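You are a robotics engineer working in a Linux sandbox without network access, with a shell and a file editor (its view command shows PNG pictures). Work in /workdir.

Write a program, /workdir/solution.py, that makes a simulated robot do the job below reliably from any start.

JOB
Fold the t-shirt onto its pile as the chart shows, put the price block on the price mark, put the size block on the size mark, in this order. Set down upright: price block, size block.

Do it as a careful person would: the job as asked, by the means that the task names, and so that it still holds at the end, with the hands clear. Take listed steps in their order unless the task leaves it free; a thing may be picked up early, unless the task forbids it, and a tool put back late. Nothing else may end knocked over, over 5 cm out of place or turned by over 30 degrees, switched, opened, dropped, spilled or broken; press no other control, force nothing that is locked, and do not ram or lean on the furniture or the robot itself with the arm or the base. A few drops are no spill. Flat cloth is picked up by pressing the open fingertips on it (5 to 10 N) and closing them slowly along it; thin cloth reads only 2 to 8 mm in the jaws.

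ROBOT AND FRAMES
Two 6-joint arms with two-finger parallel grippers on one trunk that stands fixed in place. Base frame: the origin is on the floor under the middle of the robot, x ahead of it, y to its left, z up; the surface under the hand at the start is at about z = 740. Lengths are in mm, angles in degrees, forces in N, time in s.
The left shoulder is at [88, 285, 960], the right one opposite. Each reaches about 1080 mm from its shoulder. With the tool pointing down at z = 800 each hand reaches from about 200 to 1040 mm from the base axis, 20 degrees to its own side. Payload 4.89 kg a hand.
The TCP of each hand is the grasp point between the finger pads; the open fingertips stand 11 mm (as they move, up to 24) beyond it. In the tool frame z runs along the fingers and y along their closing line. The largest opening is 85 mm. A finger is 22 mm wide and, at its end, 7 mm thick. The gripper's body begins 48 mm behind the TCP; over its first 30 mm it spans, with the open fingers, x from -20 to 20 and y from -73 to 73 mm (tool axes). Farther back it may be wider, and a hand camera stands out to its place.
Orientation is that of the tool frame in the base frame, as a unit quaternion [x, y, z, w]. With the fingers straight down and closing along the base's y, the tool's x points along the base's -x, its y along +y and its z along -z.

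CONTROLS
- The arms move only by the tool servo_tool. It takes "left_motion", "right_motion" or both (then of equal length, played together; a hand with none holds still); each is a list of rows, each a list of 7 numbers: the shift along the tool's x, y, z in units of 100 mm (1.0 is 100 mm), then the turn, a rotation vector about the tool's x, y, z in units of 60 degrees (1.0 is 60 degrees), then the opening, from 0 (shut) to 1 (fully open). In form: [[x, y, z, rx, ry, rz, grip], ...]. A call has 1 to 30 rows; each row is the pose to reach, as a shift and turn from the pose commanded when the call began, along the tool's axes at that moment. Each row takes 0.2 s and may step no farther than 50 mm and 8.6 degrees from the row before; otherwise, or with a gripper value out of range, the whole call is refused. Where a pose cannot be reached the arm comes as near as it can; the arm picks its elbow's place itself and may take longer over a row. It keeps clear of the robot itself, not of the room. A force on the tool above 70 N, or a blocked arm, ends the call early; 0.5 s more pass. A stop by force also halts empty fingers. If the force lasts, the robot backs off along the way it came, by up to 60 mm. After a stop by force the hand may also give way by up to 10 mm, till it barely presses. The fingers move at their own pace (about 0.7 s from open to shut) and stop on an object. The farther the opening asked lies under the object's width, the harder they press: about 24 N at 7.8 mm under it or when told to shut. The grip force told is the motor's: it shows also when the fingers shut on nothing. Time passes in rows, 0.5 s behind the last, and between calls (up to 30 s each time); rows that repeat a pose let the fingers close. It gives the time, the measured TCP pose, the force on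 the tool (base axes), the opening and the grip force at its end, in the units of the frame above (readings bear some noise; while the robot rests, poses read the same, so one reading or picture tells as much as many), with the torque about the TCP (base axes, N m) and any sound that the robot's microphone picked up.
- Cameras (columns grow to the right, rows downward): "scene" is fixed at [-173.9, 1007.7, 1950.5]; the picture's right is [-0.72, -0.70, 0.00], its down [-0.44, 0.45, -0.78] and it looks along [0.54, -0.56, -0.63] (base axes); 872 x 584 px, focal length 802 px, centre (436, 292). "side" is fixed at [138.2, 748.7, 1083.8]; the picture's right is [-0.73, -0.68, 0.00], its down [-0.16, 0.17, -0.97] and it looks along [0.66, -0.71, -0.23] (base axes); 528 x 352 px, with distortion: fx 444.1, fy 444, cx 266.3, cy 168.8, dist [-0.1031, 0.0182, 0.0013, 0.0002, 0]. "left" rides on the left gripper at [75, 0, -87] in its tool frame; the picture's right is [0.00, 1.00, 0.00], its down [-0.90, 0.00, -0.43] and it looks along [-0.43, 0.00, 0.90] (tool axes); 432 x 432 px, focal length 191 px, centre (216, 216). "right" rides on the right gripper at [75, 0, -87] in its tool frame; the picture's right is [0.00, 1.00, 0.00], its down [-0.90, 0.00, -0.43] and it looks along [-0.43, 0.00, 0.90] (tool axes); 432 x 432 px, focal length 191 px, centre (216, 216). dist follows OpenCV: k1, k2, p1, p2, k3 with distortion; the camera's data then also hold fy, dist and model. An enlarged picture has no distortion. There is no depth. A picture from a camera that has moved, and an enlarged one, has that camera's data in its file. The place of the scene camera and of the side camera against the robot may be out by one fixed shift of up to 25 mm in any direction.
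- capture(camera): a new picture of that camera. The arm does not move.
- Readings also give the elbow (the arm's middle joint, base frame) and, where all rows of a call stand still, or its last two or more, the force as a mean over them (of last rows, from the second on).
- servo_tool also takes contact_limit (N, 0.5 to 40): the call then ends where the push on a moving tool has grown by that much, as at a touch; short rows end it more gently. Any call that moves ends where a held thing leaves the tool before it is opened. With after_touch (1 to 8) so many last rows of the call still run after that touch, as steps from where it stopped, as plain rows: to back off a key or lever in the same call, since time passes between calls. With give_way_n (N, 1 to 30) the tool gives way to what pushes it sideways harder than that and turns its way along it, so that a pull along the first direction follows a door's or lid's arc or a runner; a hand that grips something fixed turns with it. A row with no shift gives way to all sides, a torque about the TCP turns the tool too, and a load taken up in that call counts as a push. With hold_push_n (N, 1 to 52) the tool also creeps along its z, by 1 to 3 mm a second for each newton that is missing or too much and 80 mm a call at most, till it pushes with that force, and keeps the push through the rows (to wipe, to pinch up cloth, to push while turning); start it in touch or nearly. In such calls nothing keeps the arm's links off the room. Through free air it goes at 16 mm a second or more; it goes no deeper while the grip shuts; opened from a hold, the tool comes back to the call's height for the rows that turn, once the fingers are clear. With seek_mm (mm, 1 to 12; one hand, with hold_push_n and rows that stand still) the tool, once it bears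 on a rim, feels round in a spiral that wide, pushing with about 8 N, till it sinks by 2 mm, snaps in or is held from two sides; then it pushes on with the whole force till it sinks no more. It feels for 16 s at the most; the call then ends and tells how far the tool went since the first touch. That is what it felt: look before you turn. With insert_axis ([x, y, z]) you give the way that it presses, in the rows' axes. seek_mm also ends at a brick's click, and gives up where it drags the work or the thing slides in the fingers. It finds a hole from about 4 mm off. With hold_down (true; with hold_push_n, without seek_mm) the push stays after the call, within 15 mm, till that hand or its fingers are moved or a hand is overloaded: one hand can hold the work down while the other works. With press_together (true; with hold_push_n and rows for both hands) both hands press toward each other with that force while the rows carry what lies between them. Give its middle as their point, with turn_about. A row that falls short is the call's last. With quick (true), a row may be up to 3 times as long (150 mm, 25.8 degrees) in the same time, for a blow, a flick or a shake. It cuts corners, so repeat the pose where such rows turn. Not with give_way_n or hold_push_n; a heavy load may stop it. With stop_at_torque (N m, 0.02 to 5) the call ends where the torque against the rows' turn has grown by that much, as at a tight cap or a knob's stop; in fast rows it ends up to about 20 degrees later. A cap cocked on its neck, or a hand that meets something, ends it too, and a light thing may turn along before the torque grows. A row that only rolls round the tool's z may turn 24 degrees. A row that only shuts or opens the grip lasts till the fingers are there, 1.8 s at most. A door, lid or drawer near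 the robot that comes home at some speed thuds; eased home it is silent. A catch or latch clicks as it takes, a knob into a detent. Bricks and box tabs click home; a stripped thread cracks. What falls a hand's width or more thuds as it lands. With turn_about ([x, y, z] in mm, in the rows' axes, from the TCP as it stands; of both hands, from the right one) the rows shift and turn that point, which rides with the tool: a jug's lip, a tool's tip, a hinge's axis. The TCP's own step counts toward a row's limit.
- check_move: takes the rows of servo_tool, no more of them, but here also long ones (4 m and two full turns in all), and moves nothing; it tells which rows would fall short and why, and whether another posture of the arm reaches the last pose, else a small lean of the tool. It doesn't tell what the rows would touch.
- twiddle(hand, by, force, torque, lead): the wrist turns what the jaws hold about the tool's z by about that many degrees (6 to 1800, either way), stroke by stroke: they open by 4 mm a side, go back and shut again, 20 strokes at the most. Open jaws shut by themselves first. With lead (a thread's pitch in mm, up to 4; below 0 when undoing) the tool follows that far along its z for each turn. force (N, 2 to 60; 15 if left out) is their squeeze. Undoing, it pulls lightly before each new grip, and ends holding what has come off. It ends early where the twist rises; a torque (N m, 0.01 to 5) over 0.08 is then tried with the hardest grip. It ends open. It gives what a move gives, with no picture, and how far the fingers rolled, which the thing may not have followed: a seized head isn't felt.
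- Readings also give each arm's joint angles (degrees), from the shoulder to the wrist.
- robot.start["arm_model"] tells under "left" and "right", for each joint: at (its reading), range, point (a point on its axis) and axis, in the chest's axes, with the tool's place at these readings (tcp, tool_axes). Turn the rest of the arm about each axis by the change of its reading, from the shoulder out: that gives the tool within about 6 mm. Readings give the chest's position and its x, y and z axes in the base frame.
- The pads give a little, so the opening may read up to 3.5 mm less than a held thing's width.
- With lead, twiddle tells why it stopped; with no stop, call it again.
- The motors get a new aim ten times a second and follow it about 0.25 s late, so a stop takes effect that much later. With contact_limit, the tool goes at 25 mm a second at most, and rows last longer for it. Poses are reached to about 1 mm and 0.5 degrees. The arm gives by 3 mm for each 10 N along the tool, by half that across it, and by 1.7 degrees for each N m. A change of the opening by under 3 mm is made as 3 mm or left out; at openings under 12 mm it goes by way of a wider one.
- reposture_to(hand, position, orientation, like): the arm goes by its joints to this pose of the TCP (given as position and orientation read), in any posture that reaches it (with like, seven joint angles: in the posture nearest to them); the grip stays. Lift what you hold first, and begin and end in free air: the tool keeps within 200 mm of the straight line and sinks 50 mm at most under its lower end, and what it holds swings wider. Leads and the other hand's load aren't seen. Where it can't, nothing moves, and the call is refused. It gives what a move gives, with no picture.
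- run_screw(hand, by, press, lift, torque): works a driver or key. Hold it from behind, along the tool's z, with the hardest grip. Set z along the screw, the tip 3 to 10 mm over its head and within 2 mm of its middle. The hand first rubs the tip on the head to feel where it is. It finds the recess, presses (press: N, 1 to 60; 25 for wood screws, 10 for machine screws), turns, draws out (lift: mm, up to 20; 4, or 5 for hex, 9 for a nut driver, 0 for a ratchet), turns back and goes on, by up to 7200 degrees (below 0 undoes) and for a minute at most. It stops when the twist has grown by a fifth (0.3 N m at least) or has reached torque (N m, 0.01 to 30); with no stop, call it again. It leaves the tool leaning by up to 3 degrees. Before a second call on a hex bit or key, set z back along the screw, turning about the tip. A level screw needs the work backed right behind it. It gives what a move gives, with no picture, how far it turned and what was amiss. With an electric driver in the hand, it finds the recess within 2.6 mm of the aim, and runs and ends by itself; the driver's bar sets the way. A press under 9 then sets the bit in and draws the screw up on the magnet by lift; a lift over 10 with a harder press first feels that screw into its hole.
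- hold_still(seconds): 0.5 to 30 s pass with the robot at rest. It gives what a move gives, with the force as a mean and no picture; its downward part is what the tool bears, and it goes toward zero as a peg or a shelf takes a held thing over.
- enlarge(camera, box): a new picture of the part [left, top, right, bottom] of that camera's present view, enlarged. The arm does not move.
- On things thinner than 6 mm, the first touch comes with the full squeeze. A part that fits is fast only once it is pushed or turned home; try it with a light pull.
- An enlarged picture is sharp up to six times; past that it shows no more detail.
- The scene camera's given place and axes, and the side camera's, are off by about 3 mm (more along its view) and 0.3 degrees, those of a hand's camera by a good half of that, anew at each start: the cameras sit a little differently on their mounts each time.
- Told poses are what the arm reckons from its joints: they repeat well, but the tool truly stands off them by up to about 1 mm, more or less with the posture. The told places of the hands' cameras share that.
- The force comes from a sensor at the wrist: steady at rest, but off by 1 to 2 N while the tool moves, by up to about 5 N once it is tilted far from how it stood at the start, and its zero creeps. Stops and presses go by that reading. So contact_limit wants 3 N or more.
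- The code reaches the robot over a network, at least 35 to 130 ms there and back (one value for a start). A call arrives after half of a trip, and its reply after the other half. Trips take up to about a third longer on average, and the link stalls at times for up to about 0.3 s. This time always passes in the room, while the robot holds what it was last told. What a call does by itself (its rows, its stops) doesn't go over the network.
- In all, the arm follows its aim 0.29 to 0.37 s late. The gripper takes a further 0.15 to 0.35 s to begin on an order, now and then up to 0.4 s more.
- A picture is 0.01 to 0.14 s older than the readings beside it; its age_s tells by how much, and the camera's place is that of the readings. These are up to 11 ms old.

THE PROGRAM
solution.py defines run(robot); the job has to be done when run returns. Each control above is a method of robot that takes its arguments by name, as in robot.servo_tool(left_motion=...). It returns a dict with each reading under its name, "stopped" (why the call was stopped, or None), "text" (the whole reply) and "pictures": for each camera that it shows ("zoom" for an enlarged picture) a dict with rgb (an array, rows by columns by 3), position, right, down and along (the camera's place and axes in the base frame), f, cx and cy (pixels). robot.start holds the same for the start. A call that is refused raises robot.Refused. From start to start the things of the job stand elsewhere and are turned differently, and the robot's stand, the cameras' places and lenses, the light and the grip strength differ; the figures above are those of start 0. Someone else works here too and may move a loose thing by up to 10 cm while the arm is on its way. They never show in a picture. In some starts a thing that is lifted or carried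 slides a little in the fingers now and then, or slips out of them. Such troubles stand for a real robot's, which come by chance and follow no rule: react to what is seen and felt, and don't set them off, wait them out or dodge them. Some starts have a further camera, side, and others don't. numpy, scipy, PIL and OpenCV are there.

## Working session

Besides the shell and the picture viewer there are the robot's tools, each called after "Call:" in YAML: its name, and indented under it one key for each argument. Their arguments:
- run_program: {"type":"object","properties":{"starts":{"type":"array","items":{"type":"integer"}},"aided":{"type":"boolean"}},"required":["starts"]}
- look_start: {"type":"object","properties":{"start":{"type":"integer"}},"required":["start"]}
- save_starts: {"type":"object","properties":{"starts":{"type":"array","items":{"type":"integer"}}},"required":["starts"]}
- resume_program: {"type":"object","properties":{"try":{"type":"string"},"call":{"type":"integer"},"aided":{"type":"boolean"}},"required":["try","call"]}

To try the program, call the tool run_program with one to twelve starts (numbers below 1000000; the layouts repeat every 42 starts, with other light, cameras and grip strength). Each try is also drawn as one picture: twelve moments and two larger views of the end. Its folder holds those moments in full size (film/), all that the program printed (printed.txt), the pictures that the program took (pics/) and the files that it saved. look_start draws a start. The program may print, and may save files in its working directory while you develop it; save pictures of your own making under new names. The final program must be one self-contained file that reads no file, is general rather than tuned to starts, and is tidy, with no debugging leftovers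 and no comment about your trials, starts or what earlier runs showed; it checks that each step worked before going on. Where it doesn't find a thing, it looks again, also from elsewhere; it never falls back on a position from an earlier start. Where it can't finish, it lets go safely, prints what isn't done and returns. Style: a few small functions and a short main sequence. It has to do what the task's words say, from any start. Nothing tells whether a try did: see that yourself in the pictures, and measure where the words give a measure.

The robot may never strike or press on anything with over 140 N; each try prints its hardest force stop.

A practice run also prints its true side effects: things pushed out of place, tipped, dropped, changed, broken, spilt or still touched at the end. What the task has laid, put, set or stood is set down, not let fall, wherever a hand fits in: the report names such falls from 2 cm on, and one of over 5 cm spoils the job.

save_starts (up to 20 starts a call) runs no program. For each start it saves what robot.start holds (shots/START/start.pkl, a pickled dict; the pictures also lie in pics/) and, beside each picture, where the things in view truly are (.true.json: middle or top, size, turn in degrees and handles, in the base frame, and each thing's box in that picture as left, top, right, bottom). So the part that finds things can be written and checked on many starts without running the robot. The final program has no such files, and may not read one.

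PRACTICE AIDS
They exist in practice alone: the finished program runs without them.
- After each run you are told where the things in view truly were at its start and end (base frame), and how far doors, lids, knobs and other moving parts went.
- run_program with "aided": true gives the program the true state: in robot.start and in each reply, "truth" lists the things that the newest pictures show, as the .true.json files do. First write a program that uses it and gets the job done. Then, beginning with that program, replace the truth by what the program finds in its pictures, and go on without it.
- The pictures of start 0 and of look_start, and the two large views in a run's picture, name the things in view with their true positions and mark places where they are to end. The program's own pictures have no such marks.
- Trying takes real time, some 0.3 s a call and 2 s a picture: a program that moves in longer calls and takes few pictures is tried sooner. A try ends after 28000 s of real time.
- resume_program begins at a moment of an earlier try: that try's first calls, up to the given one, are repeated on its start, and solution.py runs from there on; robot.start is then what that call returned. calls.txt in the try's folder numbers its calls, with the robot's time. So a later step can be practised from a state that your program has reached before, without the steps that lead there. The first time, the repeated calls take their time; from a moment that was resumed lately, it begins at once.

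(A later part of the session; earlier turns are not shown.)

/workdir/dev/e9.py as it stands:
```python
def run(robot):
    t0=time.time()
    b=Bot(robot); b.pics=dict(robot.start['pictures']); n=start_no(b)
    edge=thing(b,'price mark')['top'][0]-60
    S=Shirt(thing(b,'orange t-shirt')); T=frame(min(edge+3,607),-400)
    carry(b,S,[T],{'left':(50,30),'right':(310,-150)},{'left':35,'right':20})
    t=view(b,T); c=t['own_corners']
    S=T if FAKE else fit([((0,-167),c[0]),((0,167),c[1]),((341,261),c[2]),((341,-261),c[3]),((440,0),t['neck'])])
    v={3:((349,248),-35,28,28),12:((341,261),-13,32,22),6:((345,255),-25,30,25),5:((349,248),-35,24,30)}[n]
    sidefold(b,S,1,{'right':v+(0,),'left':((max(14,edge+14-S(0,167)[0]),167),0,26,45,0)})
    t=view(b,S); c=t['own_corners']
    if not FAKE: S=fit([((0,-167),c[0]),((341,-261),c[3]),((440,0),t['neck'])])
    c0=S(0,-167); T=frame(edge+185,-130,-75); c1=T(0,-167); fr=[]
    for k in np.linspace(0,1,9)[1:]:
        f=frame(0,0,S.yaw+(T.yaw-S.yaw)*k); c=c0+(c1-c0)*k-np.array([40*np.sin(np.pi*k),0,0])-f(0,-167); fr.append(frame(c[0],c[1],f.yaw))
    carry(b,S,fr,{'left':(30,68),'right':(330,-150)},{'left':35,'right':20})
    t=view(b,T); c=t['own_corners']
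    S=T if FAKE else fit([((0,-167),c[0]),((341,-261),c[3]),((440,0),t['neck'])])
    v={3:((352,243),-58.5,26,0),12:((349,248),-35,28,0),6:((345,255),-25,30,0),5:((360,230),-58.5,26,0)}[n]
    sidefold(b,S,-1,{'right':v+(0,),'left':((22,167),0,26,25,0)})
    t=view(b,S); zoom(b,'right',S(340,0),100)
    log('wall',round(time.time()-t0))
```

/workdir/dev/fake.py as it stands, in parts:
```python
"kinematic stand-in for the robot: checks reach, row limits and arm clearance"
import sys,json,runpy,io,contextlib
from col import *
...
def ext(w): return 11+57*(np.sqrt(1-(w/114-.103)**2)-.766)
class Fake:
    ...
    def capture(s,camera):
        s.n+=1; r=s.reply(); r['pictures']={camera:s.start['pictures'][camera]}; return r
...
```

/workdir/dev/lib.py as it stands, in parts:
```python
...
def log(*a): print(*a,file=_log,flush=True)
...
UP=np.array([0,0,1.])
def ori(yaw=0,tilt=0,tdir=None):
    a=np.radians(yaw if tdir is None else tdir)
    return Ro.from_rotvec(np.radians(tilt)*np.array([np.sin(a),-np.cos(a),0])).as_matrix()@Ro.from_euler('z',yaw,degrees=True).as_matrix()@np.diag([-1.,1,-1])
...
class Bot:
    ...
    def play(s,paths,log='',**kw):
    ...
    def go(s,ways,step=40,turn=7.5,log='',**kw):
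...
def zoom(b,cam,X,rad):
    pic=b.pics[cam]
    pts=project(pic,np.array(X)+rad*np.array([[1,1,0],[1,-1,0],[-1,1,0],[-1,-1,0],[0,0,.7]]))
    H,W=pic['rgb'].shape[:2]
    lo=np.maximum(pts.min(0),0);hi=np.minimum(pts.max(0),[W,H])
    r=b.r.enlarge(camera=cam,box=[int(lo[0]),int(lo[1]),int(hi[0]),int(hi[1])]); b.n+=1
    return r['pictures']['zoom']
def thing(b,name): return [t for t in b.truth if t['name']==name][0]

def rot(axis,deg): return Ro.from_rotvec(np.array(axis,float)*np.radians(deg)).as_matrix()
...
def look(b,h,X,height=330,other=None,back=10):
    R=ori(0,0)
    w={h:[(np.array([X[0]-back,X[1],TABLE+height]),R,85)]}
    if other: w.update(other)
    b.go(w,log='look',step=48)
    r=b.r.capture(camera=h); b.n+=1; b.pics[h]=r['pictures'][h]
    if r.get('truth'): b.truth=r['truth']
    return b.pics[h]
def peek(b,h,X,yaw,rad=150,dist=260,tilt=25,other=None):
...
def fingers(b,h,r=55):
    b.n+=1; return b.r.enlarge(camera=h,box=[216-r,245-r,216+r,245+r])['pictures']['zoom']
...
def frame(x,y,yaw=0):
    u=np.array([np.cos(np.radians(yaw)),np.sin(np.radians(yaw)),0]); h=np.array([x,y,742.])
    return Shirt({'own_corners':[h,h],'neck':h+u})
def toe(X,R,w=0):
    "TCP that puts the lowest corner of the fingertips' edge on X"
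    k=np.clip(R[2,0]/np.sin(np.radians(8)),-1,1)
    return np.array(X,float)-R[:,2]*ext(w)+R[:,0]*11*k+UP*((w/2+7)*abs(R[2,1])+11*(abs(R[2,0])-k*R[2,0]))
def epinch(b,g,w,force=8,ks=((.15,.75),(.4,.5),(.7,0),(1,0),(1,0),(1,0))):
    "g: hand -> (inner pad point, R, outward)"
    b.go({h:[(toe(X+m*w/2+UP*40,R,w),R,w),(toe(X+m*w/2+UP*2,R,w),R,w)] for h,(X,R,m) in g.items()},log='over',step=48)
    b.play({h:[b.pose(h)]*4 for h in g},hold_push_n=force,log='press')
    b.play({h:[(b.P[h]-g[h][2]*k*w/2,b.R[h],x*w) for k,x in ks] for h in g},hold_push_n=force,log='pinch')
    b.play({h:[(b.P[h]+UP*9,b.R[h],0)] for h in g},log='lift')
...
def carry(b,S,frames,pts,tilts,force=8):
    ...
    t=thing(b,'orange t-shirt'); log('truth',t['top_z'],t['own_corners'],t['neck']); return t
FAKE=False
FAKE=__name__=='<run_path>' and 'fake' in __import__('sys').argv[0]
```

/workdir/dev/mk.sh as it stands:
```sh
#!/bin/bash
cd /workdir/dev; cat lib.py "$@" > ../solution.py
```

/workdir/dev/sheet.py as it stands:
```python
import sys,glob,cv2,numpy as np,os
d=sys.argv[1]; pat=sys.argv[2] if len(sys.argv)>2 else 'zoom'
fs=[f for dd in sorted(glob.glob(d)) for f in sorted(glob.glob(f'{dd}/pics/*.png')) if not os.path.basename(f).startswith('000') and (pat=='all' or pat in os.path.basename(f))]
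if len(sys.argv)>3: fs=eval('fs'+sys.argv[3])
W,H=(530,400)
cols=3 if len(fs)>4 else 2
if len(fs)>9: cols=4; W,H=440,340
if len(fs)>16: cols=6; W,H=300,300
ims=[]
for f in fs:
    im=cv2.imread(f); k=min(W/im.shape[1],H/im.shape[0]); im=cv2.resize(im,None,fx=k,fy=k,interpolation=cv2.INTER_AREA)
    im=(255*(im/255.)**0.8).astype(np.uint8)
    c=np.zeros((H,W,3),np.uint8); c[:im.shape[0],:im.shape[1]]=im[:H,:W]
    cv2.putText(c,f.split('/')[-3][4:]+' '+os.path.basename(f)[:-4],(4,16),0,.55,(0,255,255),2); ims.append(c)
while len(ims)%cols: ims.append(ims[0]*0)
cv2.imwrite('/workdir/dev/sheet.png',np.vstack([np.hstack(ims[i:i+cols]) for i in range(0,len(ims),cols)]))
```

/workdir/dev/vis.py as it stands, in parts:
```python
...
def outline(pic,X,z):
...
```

View /workdir/dev/t.png

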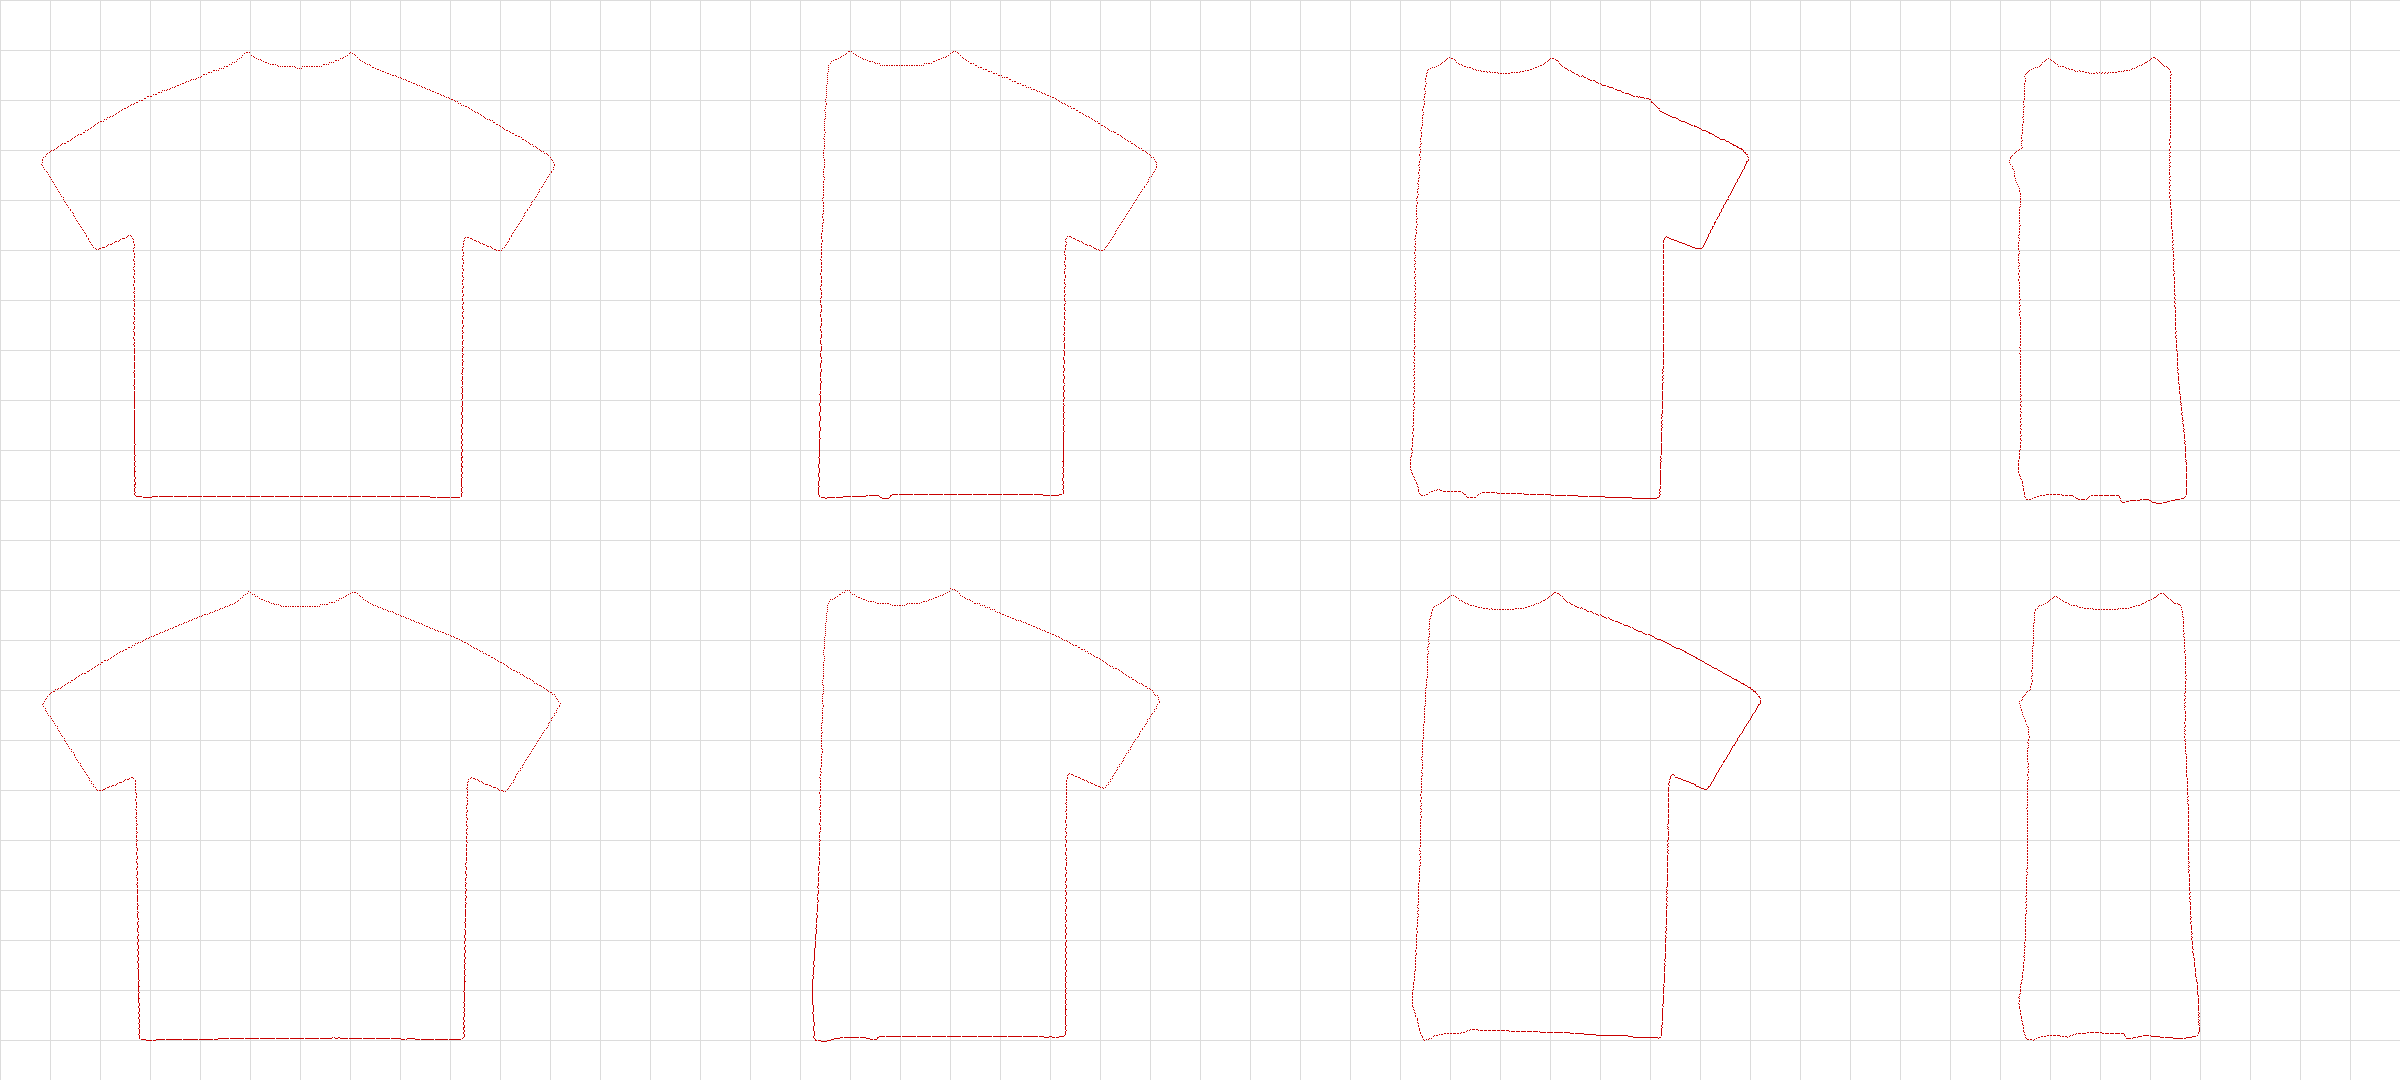

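```bash
cd /workdir/dev; cat >> vis.py <<'EOF'
def local(S,P): return (P[:,:2]-S.hem[:2])@np.array([S.u[:2],S.v[:2]]).T
def box(P,S,name=''):
    "frame at the middle of the near end of a roughly rectangular outline, its length and widths"
    for _ in range(2):
        Q=local(S,P); lo,hi=np.percentile(Q[:,0],[1,99]); mid=(Q[:,1].min()+Q[:,1].max())/2; lines=[]
        for sg in(1,-1):
            q=Q[(Q[:,0]>lo+25)&(Q[:,0]<hi-30)&(sg*(Q[:,1]-mid)>40)]
            lines.append(optimize.least_squares(lambda p:p[0]*q[:,0]+p[1]-q[:,1],[0,np.median(q[:,1])],loss='soft_l1',f_scale=1.5).x)
        k,c=np.mean(lines,0); a0=np.median(Q[(Q[:,0]<lo+22)&(abs(Q[:,1]-mid)<65),0])
        o=S(a0,c+k*a0); S=frame(o[0],o[1],S.yaw+np.degrees(np.arctan(k)))
    Q=local(S,P); S.length=np.percentile(Q[:,0],99.5); d=lines[0]-lines[1]; S.widths=d[1]+d[0]*np.array([0,S.length])
    log('box',name,S.hem.round(),round(S.yaw,1),'len',S.length.round(),'w',S.widths.round(),'ext',Q.min(0).round(),Q.max(0).round())
    return S
def see(b,X,rad=230,z=746,h='right',height=330):
    look(b,h,X,height=height,other={'left':[((550,100,950),ori(-20),85)]} if h=='right' else {'right':[((550,-350,980),ori(0),85)]})
    pic=zoom(b,h,X,rad)
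    if b.truth and not FAKE: t=thing(b,'orange t-shirt'); log('truth',t['top_z'],t['own_corners'],t['neck'])
    return None if FAKE else outline(pic,X,z)
EOF
cat > e10.py <<'EOF'
def hemfold(b,S,yend=-380,w=38,dep=26):
    G={'left':(-70,35),'right':(66,5)}; g={}; Rs={}
    for h,(s,tilt) in G.items():
        Rs[h]=ori(S.yaw+90,tilt); m=-S.u; g[h]=(S(dep,s),rot(np.cross(m,UP),-3)@Rs[h],m)
    epinch(b,g,w)
    fingers(b,'right',80); fingers(b,'left',80)
    end=S.length-12-dep
    D=max(0,(yend-S(end,0)[1])/-S.u[1]); r=(end-dep)/2; c=70
    H=np.hypot(r,c)-c; span=c*np.arcsinh(r/c); f=dep+r-D
    way=[(dep+(f-span-dep)*t**2,6+H*min(1,t*1.3)) for t in np.linspace(0,1,9)[1:]]
    a0=np.arctan2(H,-span)
    way+=[(f+np.cos(a)*(r if a<np.pi/2 else span/-np.cos(a0)),max(20,6+min(H,r*.9*np.sin(a)) if a<np.pi/2 else H+6)) for a in np.linspace(a0,0,15)[1:]]
    log(np.round(way).tolist())
    b.play({h:[(toe(S(a,G[h][0],z),Rs[h]),Rs[h],0) for a,z in way] for h in G},log='arc')
    fingers(b,'right',160); fingers(b,'left',160)
    e=way[-1][0]
    b.play({h:[(toe(S(e+k,G[h][0],z),Rs[h],24),Rs[h],24) for k,z in ((0,20),(4,20),(10,20),(12,20),(20,20),(30,35),(30,80))] for h in G},log='comb')
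    o=S(f,0); return frame(o[0],o[1],S.yaw)
def run(robot):
    t0=time.time()
    b=Bot(robot); b.pics=dict(robot.start['pictures']); edge=587
    S=frame(772,-130,-75)
    P=see(b,S(220,0)); S=S if FAKE else box(P,S)
    T=frame(edge+105,-170,-90)
    carry(b,S,[T],{'left':(40,-55),'right':(400,-50)},{'left':30,'right':5})
    P=see(b,T(220,0)); T.length=440; S=T if FAKE else box(P,T)
    S=hemfold(b,S)
    P=see(b,S(110,0),rad=170,height=260); S=S if FAKE else box(P,S)
    peek(b,'left',S(110,0),-50,rad=130,dist=300,tilt=40,other={'right':[((600,-650,1000),ori(0),85)]})
    log('wall',round(time.time()-t0))
EOF
python - <<'EOF'
s=open('lib.py').read()
s=s.replace("FAKE=False\n","").replace("FAKE=__name__=='<run_path>' and 'fake' in __import__('sys').argv[0]\n","FAKE='fake.py' in __import__('sys').argv[0]\n")
s=s.replace("b.pics=dict(robot.start['pictures'])","b.pics={}")
open('lib.py','w').write(s)
EOF
sed -i "s/b.pics=dict(robot.start\['pictures'\])/b.pics={}/" e10.py
./mk.sh vis.py e10.py; python fake.py 3; grep '^\[\[' log.txt
```

```text
start 3 time 2 calls 3
numpy/_core/fromnumeric.py:3860: RuntimeWarning: Mean of empty slice.
  return _methods._mean(a, axis=axis, dtype=dtype,
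numpy/_core/_methods.py:144: RuntimeWarning: invalid value encountered in scalar divide
  ret = ret.dtype.type(ret / rcount)
Traceback (most recent call last):
  File "/workdir/dev/fake.py", line 55, in <module>
    with contextlib.redirect_stdout(o): g['run'](f)
                                        ~~~~~~~~^^^
  File "/workdir/solution.py", line 243, in run
    P=see(b,S(220,0)); S=S if FAKE else box(P,S)
                                        ~~~^^^^^
  File "/workdir/solution.py", line 210, in box
    lines.append(optimize.least_squares(lambda p:p[0]*q[:,0]+p[1]-q[:,1],[0,np.median(q[:,1])],loss='soft_l1',f_scale=1.5).x)
                 ~~~~~~~~~~~~~~~~~~~~~~^^^^^^^^^^^^^^^^^^^^^^^^^^^^^^^^^^^^^^^^^^^^^^^^^^^^^^^^^^^^^^^^^^^^^^^^^^^^^^^^^^^
ValueError: Initial guess is outside of provided bounds
```

```bash
cd /workdir/dev; sed -i "s/^FAKE=.*/FAKE='FAKE_ROBOT' in __import__('os').environ/" lib.py; sed -i "s/^import sys,json,runpy,io,contextlib/import sys,json,runpy,io,contextlib,os\nos.environ['FAKE_ROBOT']='1'/" fake.py; ./mk.sh vis.py e10.py; python fake.py 3; grep '^\[\[' log.txt; sed 's/edge=587/edge=637/' e10.py > /tmp/x.py;  ./mk.sh vis.py /tmp/x.py; python fake.py 3;  ./mk.sh vis.py e10.py
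```

```text
start 3 time 29 calls 25
call 20: short {'left': 115} clear (46, 'w3', 'cam', 0) q [ 55.  90.   2. 105. 118.  49.] [-10.  36.  89. 130.  89. -10.]
[[24.0, 27.0], [18.0, 48.0], [9.0, 70.0], [-5.0, 91.0], [-22.0, 112.0], [-44.0, 133.0], [-69.0, 137.0], [-98.0, 137.0], [-75.0, 137.0], [-49.0, 137.0], [-21.0, 137.0], [7.0, 137.0], [38.0, 137.0], [68.0, 137.0], [98.0, 137.0], [125.0, 137.0], [149.0, 130.0], [170.0, 110.0], [187.0, 86.0], [200.0, 61.0], [207.0, 34.0], [210.0, 20.0]]
start 3 time 29 calls 25
call 17: short {'left': 91, 'left w3': 'low', 'left grip': 'low'} clear (46, 'w3', 'cam', 0) q [ 51.  94.   2. 112. 116.  45.] [ -7.  46.  81. 132.  89.  -7.]
call 20: short {'left': 216, 'left w3': 'low', 'left grip': 'low'} clear (88, 'w3', 'cam', 2) q [ 52.  97.   2. 100. 116.  46.] [-10.  42.  79. 126.  89. -10.]
```

```bash
cd /workdir/dev; python - <<'EOF'
s=open('e10.py').read()
i=s.index("    D=max(0"); j=s.index("    log(np.round")
s=s[:i]+'''    D=max(0,(yend-S(end,0)[1])/-S.u[1]); r=(end-dep)/2; f=dep+r-D
    sus=260; c=.3*(S.length-dep-sus); H=np.hypot(sus,c)-c; top=dep+sus-D-c*np.arcsinh(sus/c)
    way=[(dep+(top-dep)*t,6+H*np.sin(t*np.pi/2)) for t in np.linspace(0,1,9)[1:]]
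    a0=np.arctan2(H,top-f); r0=np.hypot(H,top-f)
    way+=[(f+np.cos(a0*t)*q,max(20,6+q*np.sin(a0*t))) for t in np.linspace(1,0,15)[1:] for q in [r*(1-.15*np.sin(min(np.pi/2,1.5*a0*t)))+(r0-.85*r)*max(0,3*t-2)]]
'''+s[j:]
s=s.replace("yend=-380","yend=-320").replace("T=frame(edge+105,-170,-90)","T=frame(edge+105,-70,-90)").replace("(30,35),(30,80)","(24,35),(10,80)")
open('e10.py','w').write(s)
EOF
./mk.sh vis.py e10.py; python fake.py 3; grep '^\[\[' log.txt
```

```text
start 3 time 29 calls 25

[[25.0, 49.0], [25.0, 89.0], [24.0, 127.0], [24.0, 160.0], [23.0, 187.0], [23.0, 207.0], [22.0, 220.0], [22.0, 224.0], [50.0, 214.0], [75.0, 201.0], [97.0, 184.0], [115.0, 166.0], [131.0, 150.0], [148.0, 141.0], [165.0, 130.0], [181.0, 117.0], [196.0, 103.0], [210.0, 87.0], [223.0, 69.0], [234.0, 50.0], [243.0, 29.0], [250.0, 20.0]]
```

Call:
resume_program:
  try: "012_start3"
  call: 34
  aided: true

```text
start 3: the program ran to its end; ended at 95 s after 25 calls; force stops 0; side effects: none; picture: runs/013_start3/film.png
truly, at the start (base frame, mm): orange t-shirt middle [835.0, -262.0, 742.0], its own corners (two of the hem, then the upper outer ends) [[608.0, -434.0, 742.0], [600.0, -101.0, 742.0], [944.0, -7.0, 743.0], [956.0, -512.0, 743.0]], the middle of its top edge [1038.0, -257.0, 742.0], 100% lying open; price block middle [794.0, 312.0, 757.0], turned 150.0 degrees; price mark top [647.0, 190.0, 740.0], turned -90.0 degrees; size block middle [657.0, 362.0, 757.0], turned 30.0 degrees; size mark top [647.0, 95.0, 740.0], turned -90.0 degrees; folded orange t-shirt middle [827.0, 129.0, 792.0], turned -86.0 degrees; folded orange t-shirt middle [840.0, 131.0, 771.0], turned -85.0 degrees; folded orange t-shirt middle [834.0, 134.0, 750.0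], turned -88.0 degrees
truly, at the end (base frame, mm): orange t-shirt middle [680.0, -259.0, 754.0], its own corners (two of the hem, then the upper outer ends) [[666.0, -358.0, 756.0], [707.0, -345.0, 754.0], [622.0, -276.0, 752.0], [757.0, -293.0, 753.0]], the middle of its top edge [681.0, -376.0, 742.0], 25% lying open; price block middle [794.0, 312.0, 757.0], turned 150.0 degrees; price mark top [647.0, 190.0, 740.0], turned -90.0 degrees; size block middle [657.0, 362.0, 757.0], turned 30.0 degrees; size mark top [647.0, 95.0, 740.0], turned -90.0 degrees; basket tray middle [545.0, -995.0, 978.0], turned 179.0 degrees; folded orange t-shirt middle [827.0, 129.0, 792.0], turned -86.0 degrees; folded orange t-shirt middle [840.0, 131.0, 771.0], turned -85.0 degrees; folded orange t-shirt middle [834.0, 134.0, 750.0], turned -88.0 degrees
```

```bash
cd /workdir; grep -E "pinch|fit|box|truth|wall|slide|arc|comb" runs/013_start3/log.txt | cut -c1-150; python dev/sheet.py 'runs/013*' zoom '[-8:]'
```

```text
truth 771.0 [[736.0, -147.0, 754.0], [786.0, -133.0, 758.0], [796.0, -461.0, 754.0], [931.0, -441.0, 764.0]] [878.0, -548.0, 742.0]
box  [ 767. -135.  742.] -73.7 len 436.0 w [165. 144.] ext [ -7. -84.] [437.  85.]
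[6] slide t=69.8 l [637.5, -108.2, 769.8] err [ 0.3 -0.2  0. ] F [0.6, -0.2, 7.7] w 0.0 f 28.8  real 11.3
[6] slide t=69.8 r [650.1, -469.8, 768.2] err [ 2.2  0.6 -0.1] F [1.8, -0.7, 11.1] w 0.0 f 27.0  real 11.3
truth 771.0 [[665.0, -71.0, 752.0], [712.0, -75.0, 758.0], [627.0, -395.0, 754.0], [761.0, -412.0, 764.0]] [680.0, -496.0, 742.0]
box  [693. -69. 742.] -90.6 len 438.0 w [167. 144.] ext [ -4. -84.] [440.  86.]
[13] pinch t=79.5 l [621.9, -93.7, 768.9] err [ 1.5 -0.2  1.8] F [-2.5, 3.2, 9.0] w 3.0 f 35.7  real 8.7
[13] pinch t=79.5 r [764.1, -94.3, 768.1] err [0.5 0.6 2.9] F [-0.7, 1.9, 6.9] w 3.0 f 36.0  real 8.7
[17] arc t=85.7 l [614.8, -319.0, 786.7] err [-0.7  0.2  0.7] F [-0.9, 1.1, 1.5] w 3.0 f 35.4  real 28.6
[17] arc t=85.7 r [760.0, -321.0, 785.6] err [-1.  -0.3  0.7] F [-0.7, 0.8, 0.3] w 3.0 f 35.4  real 28.6
[20] comb t=88.5 l [615.4, -328.3, 845.6] err [ 0.   0.9 -0.4] F [-1.5, 1.7, 0.1] w 24.1 f 0.0  real 13.6
[20] comb t=88.5 r [760.2, -330.9, 845.2] err [-0.7 -0.2  0.3] F [-0.4, 0.5, -0.6] w 23.7 f 0.1  real 13.6
truth 781.0 [[666.0, -358.0, 756.0], [707.0, -345.0, 754.0], [622.0, -276.0, 752.0], [757.0, -293.0, 753.0]] [681.0, -376.0, 742.0]
box  [ 688. -156.  742.] -90.4 len 234.0 w [186. 166.] ext [ -6. -91.] [235.  92.]
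wall 105
```

View /workdir/dev/sheet.png

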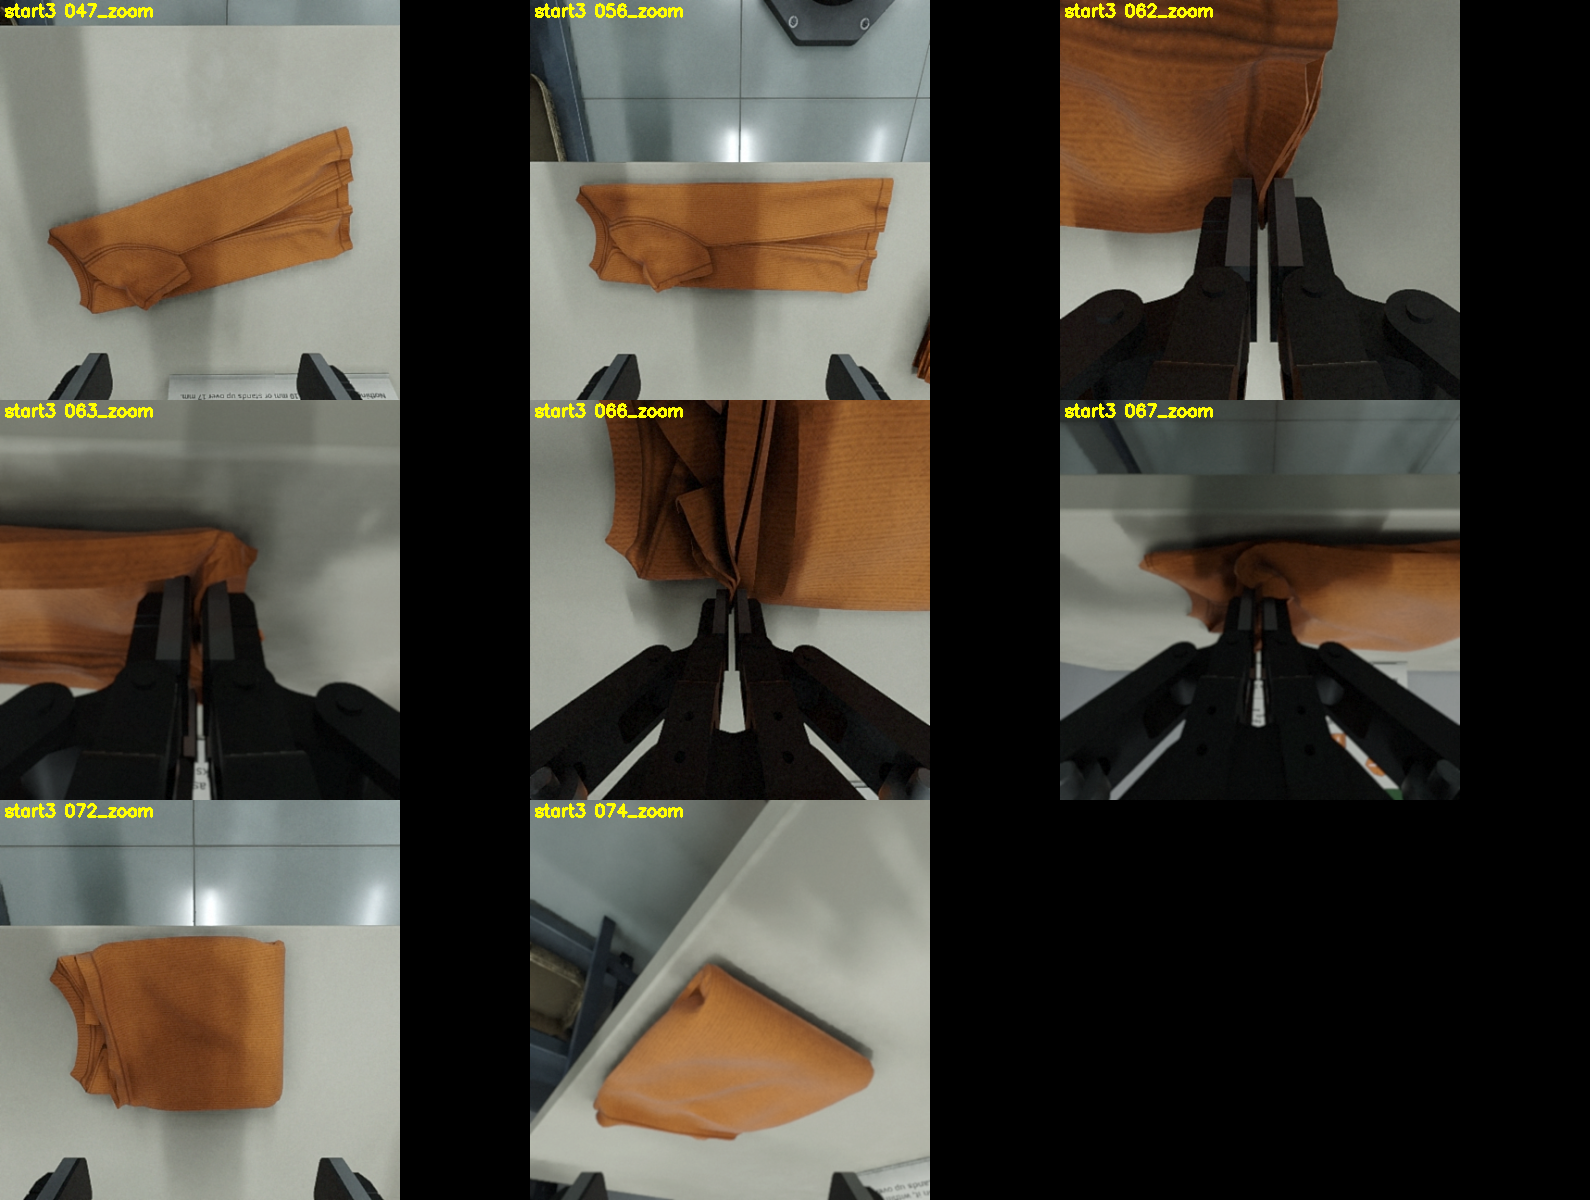

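```bash
cd /workdir/dev; cat > e11.py <<'EOF'
def pileframe(b):
    t=max((t for t in b.r.capture(camera='scene')['truth'] if t['name'].startswith('folded')),key=lambda t:t['centre'][2]); b.n+=1
    f=frame(*t['centre'][:2],t['yaw']+90); o=f(-114.5,0); return frame(o[0],o[1],f.yaw)
def run(robot):
    t0=time.time()
    b=Bot(robot); b.pics={}
    S=frame(688,-156,-90.4); Pf=pileframe(b); w=48; dep=32; h='left'; top=62
    b.go({'right':[((600,-500,1000),ori(0),85)]})
    R=ori(S.yaw+90,0); m=-S.u
    epinch(b,{h:(S(dep,0),rot(np.cross(m,UP),-3)@R,m)},w)
    fingers(b,'left',120)
    L=229-22
    way=[(toe(S(dep+60*t*t,0,6+(L+30)*t),R),R,0) for t in np.linspace(0,1,9)[1:]]
    Rl=lambda p: rot(Pf.v,-p)@ori(Pf.yaw-90)
    at=lambda a,z,p,w=0: (Pf(a,0,top+z)-Rl(p)[:,2]*ext(w),Rl(p),w)
    way+=[(toe(S(dep+60,0,L+top+50),R),R,0)]
    b.play({h:way},log='lift'); 
    b.pics['side']=robot.capture(camera='side')['pictures']['side']; robot.capture(camera='scene')
    b.go({h:[at(240,L+40,20)]*3},step=25,turn=7,log='carry')
    robot.capture(camera='side'); robot.capture(camera='scene')
    way=[at(240,L+10,20)]+[at(22+218*(1-t)-14*np.sin(np.pi*t),14+(L-14)*(1-t)+14*np.sin(np.pi*t),20+45*t) for t in np.linspace(0,1,15)[1:]]
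    b.play({h:way},log='lay')
    robot.capture(camera='side'); robot.capture(camera='scene')
    b.play({h:[at(22,20,65,24)]*3+[at(10,22,65,24),at(-10,28,65,24),at(-40,45,65,24),at(-60,100,60,24)]},log='release')
    P=see(b,Pf(110,0,60),rad=170,z=812,h='left',height=330)
    if not FAKE: box(P,Pf)
    log('pile',Pf.hem,Pf.yaw)
    peek(b,'left',Pf(110,0,60),-60,rad=130,dist=320,tilt=40)
    peek(b,'left',Pf(110,0,60),0,rad=130,dist=320,tilt=45)
    log('wall',round(time.time()-t0))
EOF
./mk.sh vis.py e11.py; python fake.py 3
```

```text
start 3 time 30 calls 24
call 8: short {'left': 668, 'left fore': 'low', 'left w1': 'low', 'left w2': 'low'} clear (163, 'w3', 'grip', 7) q [ 37. 111.   2. -13.  88.  39.] [-23.   8. 102. 111.  90. -23.]
call 11: short {'left': 791} clear (290, 'cam', 'upper', 0) q [ 10.  22. 133. -66.  94. -76.] [-23.   8. 102. 111.  90. -23.]
call 14: short {'left': 673} clear (384, 'elbow', 'upper', 14) q [ 21.  60. 118. -66. 113. -79.] [-23.   8. 102. 111.  90. -23.]
call 17: short {'left': 327} clear (365, 'elbow', 'upper', 5) q [ 25.  42. 136. -66. 115. -74.] [-23.   8. 102. 111.  90. -23.]
call 18: short {'left': 783} clear (374, 'elbow', 'elbow', 0) q [ 23.  -2. 157. -66. 103.  -4.] [ -8.   3. 112. 114.  90.  -8.]
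call 21: short {'left': 762} clear (432, 'elbow', 'elbow', 3) q [-11.  19. 154. -66.  54. -64.] [ -8.   3. 112. 114.  90.  -8.]
call 23: short {'left': 514} clear (386, 'elbow', 'elbow', 8) q [ 19.  28. 147. -66. 103.  14.] [ -8.   3. 112. 114.  90.  -8.]
```

Call:
resume_program:
  try: "013_start3"
  call: 58
  aided: true

```text
start 3: the program ran to its end; ended at 127 s after 24 calls; force stops 0; side effects: none; picture: runs/014_start3/film.png
truly, at the start (base frame, mm): orange t-shirt middle [835.0, -262.0, 742.0], its own corners (two of the hem, then the upper outer ends) [[608.0, -434.0, 742.0], [600.0, -101.0, 742.0], [944.0, -7.0, 743.0], [956.0, -512.0, 743.0]], the middle of its top edge [1038.0, -257.0, 742.0], 100% lying open; price block middle [794.0, 312.0, 757.0], turned 150.0 degrees; price mark top [647.0, 190.0, 740.0], turned -90.0 degrees; size block middle [657.0, 362.0, 757.0], turned 30.0 degrees; size mark top [647.0, 95.0, 740.0], turned -90.0 degrees; folded orange t-shirt middle [827.0, 129.0, 792.0], turned -86.0 degrees; folded orange t-shirt middle [840.0, 131.0, 771.0], turned -85.0 degrees; folded orange t-shirt middle [834.0, 134.0, 750.0], turned -88.0 degrees
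truly, at the end (base frame, mm): orange t-shirt middle [826.0, 136.0, 818.0], its own corners (two of the hem, then the upper outer ends) [[920.0, 173.0, 808.0], [894.0, 113.0, 806.0], [858.0, 199.0, 830.0], [885.0, 70.0, 815.0]], the middle of its top edge [946.0, 129.0, 797.0], 25% lying open; price block middle [794.0, 312.0, 757.0], turned 150.0 degrees; price mark top [647.0, 190.0, 740.0], turned -90.0 degrees; size block middle [657.0, 362.0, 757.0], turned 30.0 degrees; size mark top [647.0, 95.0, 740.0], turned -90.0 degrees; folded orange t-shirt middle [827.0, 129.0, 792.0], turned -86.0 degrees; folded orange t-shirt middle [840.0, 131.0, 771.0], turned -85.0 degrees; folded orange t-shirt middle [834.0, 134.0, 750.0], turned -88.0 degrees
```

```bash
cd /workdir; cut -c1-150 runs/014_start3/log.txt; python dev/sheet.py 'runs/014*' all '[-12:]'
```

```text
[2]  t=97.6 r [599.4, -501.8, 1000.3] err [-0.6 -1.8  0.3] F [0.1, 0.1, -0.4] w 85.1 f 0.1  real 1.6
[3] over t=100.4 l [688.7, -162.3, 767.4] err [0.7 0.6 2.4] F [-1.9, -0.4, 5.0] w 48.5 f 0.5  real 5.5
[4] press t=102.0 l [688.6, -162.4, 766.8] err [0.6 0.5 1.8] F [-1.5, -0.6, 7.4] w 48.8 f 1.1  real 11.8
[5] pinch t=104.0 l [689.0, -186.1, 770.4] err [0.6 0.3 3.6] F [-1.0, 2.1, 8.8] w 5.5 f 35.6  real 14.0
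[6] lift t=104.9 l [688.1, -186.4, 774.6] err [-0.9 -0.3 -4.8] F [0.3, 0.3, 0.6] w 5.5 f 35.7  real 6.8
[8] lift t=106.9 l [687.3, -218.9, 942.8] err [-1.000e-01  2.910e+01 -1.402e+02] F [-0.2, 0.1, 0.2] w 5.5 f 35.3  real 13.7
[9] carry t=112.0 l [943.9, 136.1, 1072.7] err [-0.1 -1.1  1.1] F [-1.3, 1.2, -0.7] w 5.2 f 35.8  real 24.4
[10] lay t=115.8 l [712.0, 122.9, 827.7] err [-1.   1.9  1.5] F [-0.7, 2.1, 0.5] w 5.2 f 35.3  real 24.2
[11] release t=118.3 l [631.7, 115.4, 913.4] err [-0.5  0.  -0.6] F [-1.9, 0.5, 0.3] w 24.4 f 0.0  real 7.5
[12] look t=121.8 l [812.5, 130.1, 1069.2] err [-0.   1.4 -0.8] F [-0.8, -1.1, 0.0] w 85.1 f 0.0  real 1.6
[12] look t=121.8 r [549.4, -349.9, 980.2] err [-0.6  0.1  0.2] F [-0.2, 0.1, -0.3] w 85.1 f 0.1  real 1.6
truth 840.0 [[920.0, 173.0, 808.0], [894.0, 113.0, 806.0], [858.0, 199.0, 830.0], [885.0, 70.0, 815.0]] [946.0, 129.0, 797.0]
box  [720. 126. 742.] 2.3 len 225.0 w [172. 167.] ext [ -1. -86.] [226.  87.]
pile [712.77891625 121.01288376 742.        ] 3.9999999999997615
[15] peek t=124.8 l [745.0, 265.0, 954.3] err [0.5 1.3 1.4] F [-1.2, 0.0, 0.4] w 85.1 f 0.1  real 1.3
[17] peek t=127.3 l [653.3, 128.4, 939.2] err [-0.5 -0.3  0.5] F [-2.4, 0.3, 0.4] w 85.1 f 0.0  real 1.1
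wall 127
```

View /workdir/dev/sheet.png

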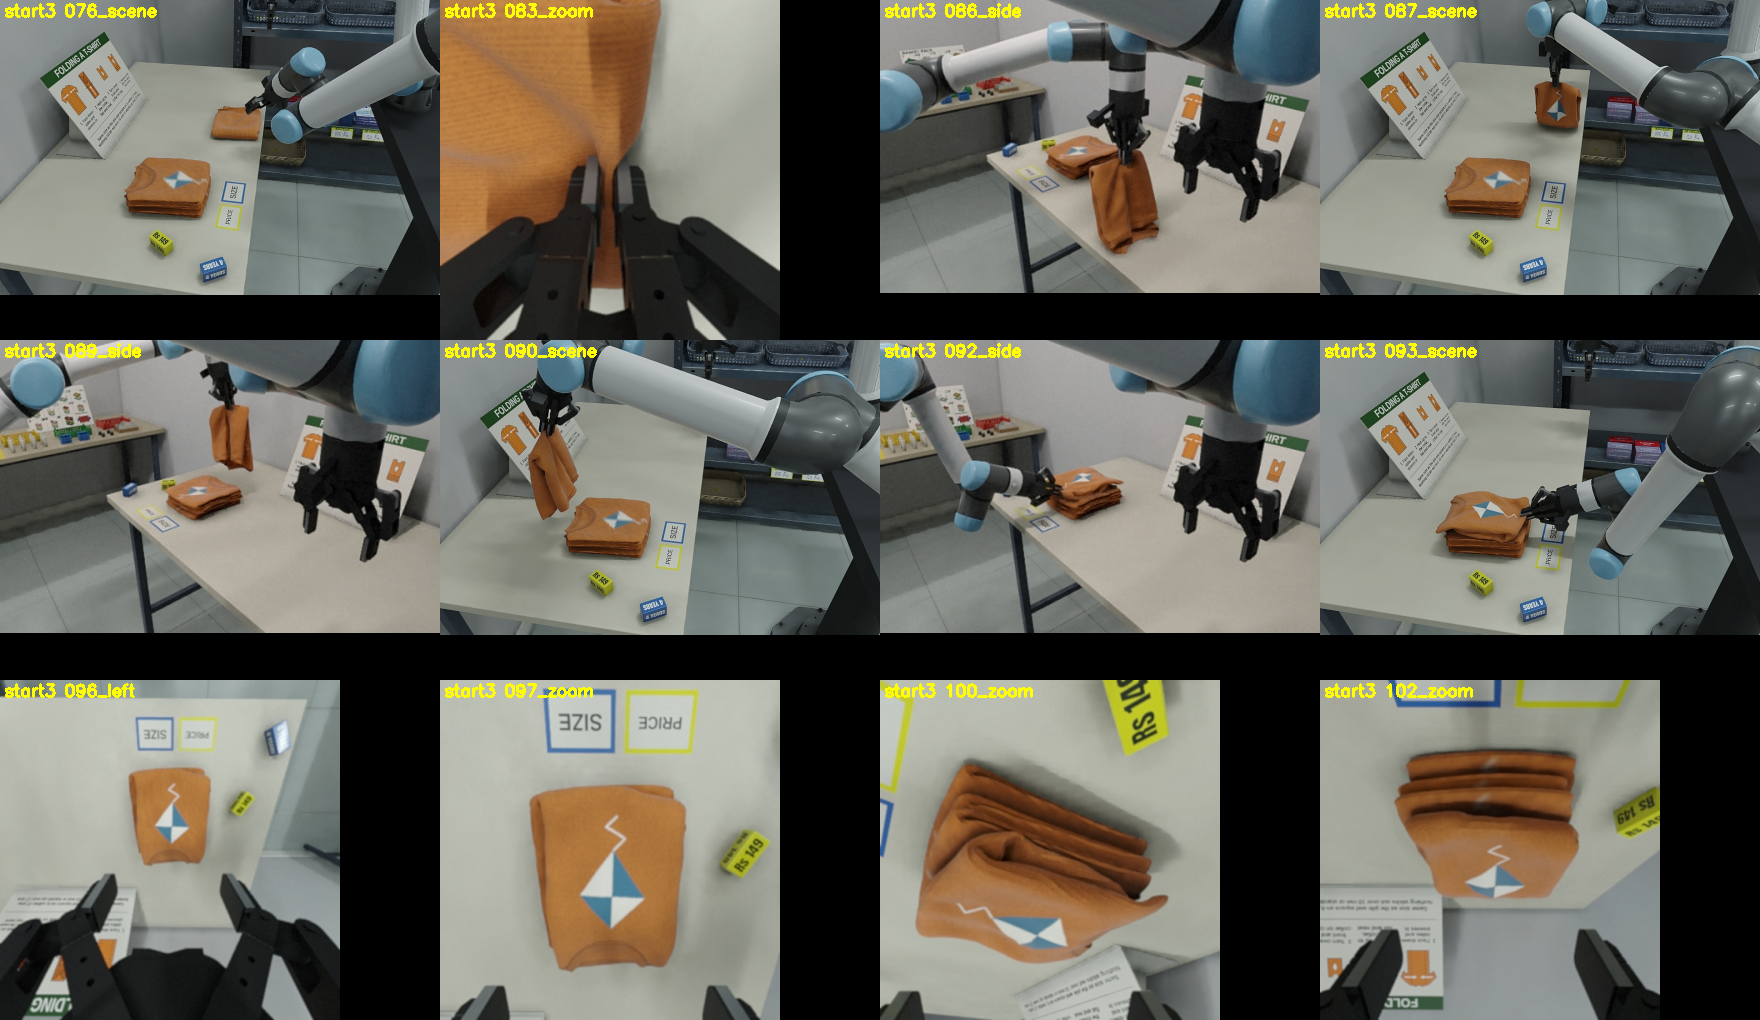

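```bash
cd /workdir; python - <<'EOF'
import cv2,numpy as np,glob
fs=['runs/014_start3/pics/%s_zoom.png'%k for k in('097','100','102')]
cv2.imwrite('dev/t.png',np.hstack([cv2.resize(cv2.imread(f),None,fx=1.5,fy=1.5,interpolation=cv2.INTER_CUBIC) for f in fs]))
EOF
ls runs/014_start3/film; cat runs/014_start3/printed.txt | head
```

```text
00_56s.png
01_61s.png
02_73s.png
03_79s.png
04_86s.png
05_91s.png
06_100s.png
07_107s.png
08_107s.png
09_112s.png
10_125s.png
11_127s.png
```

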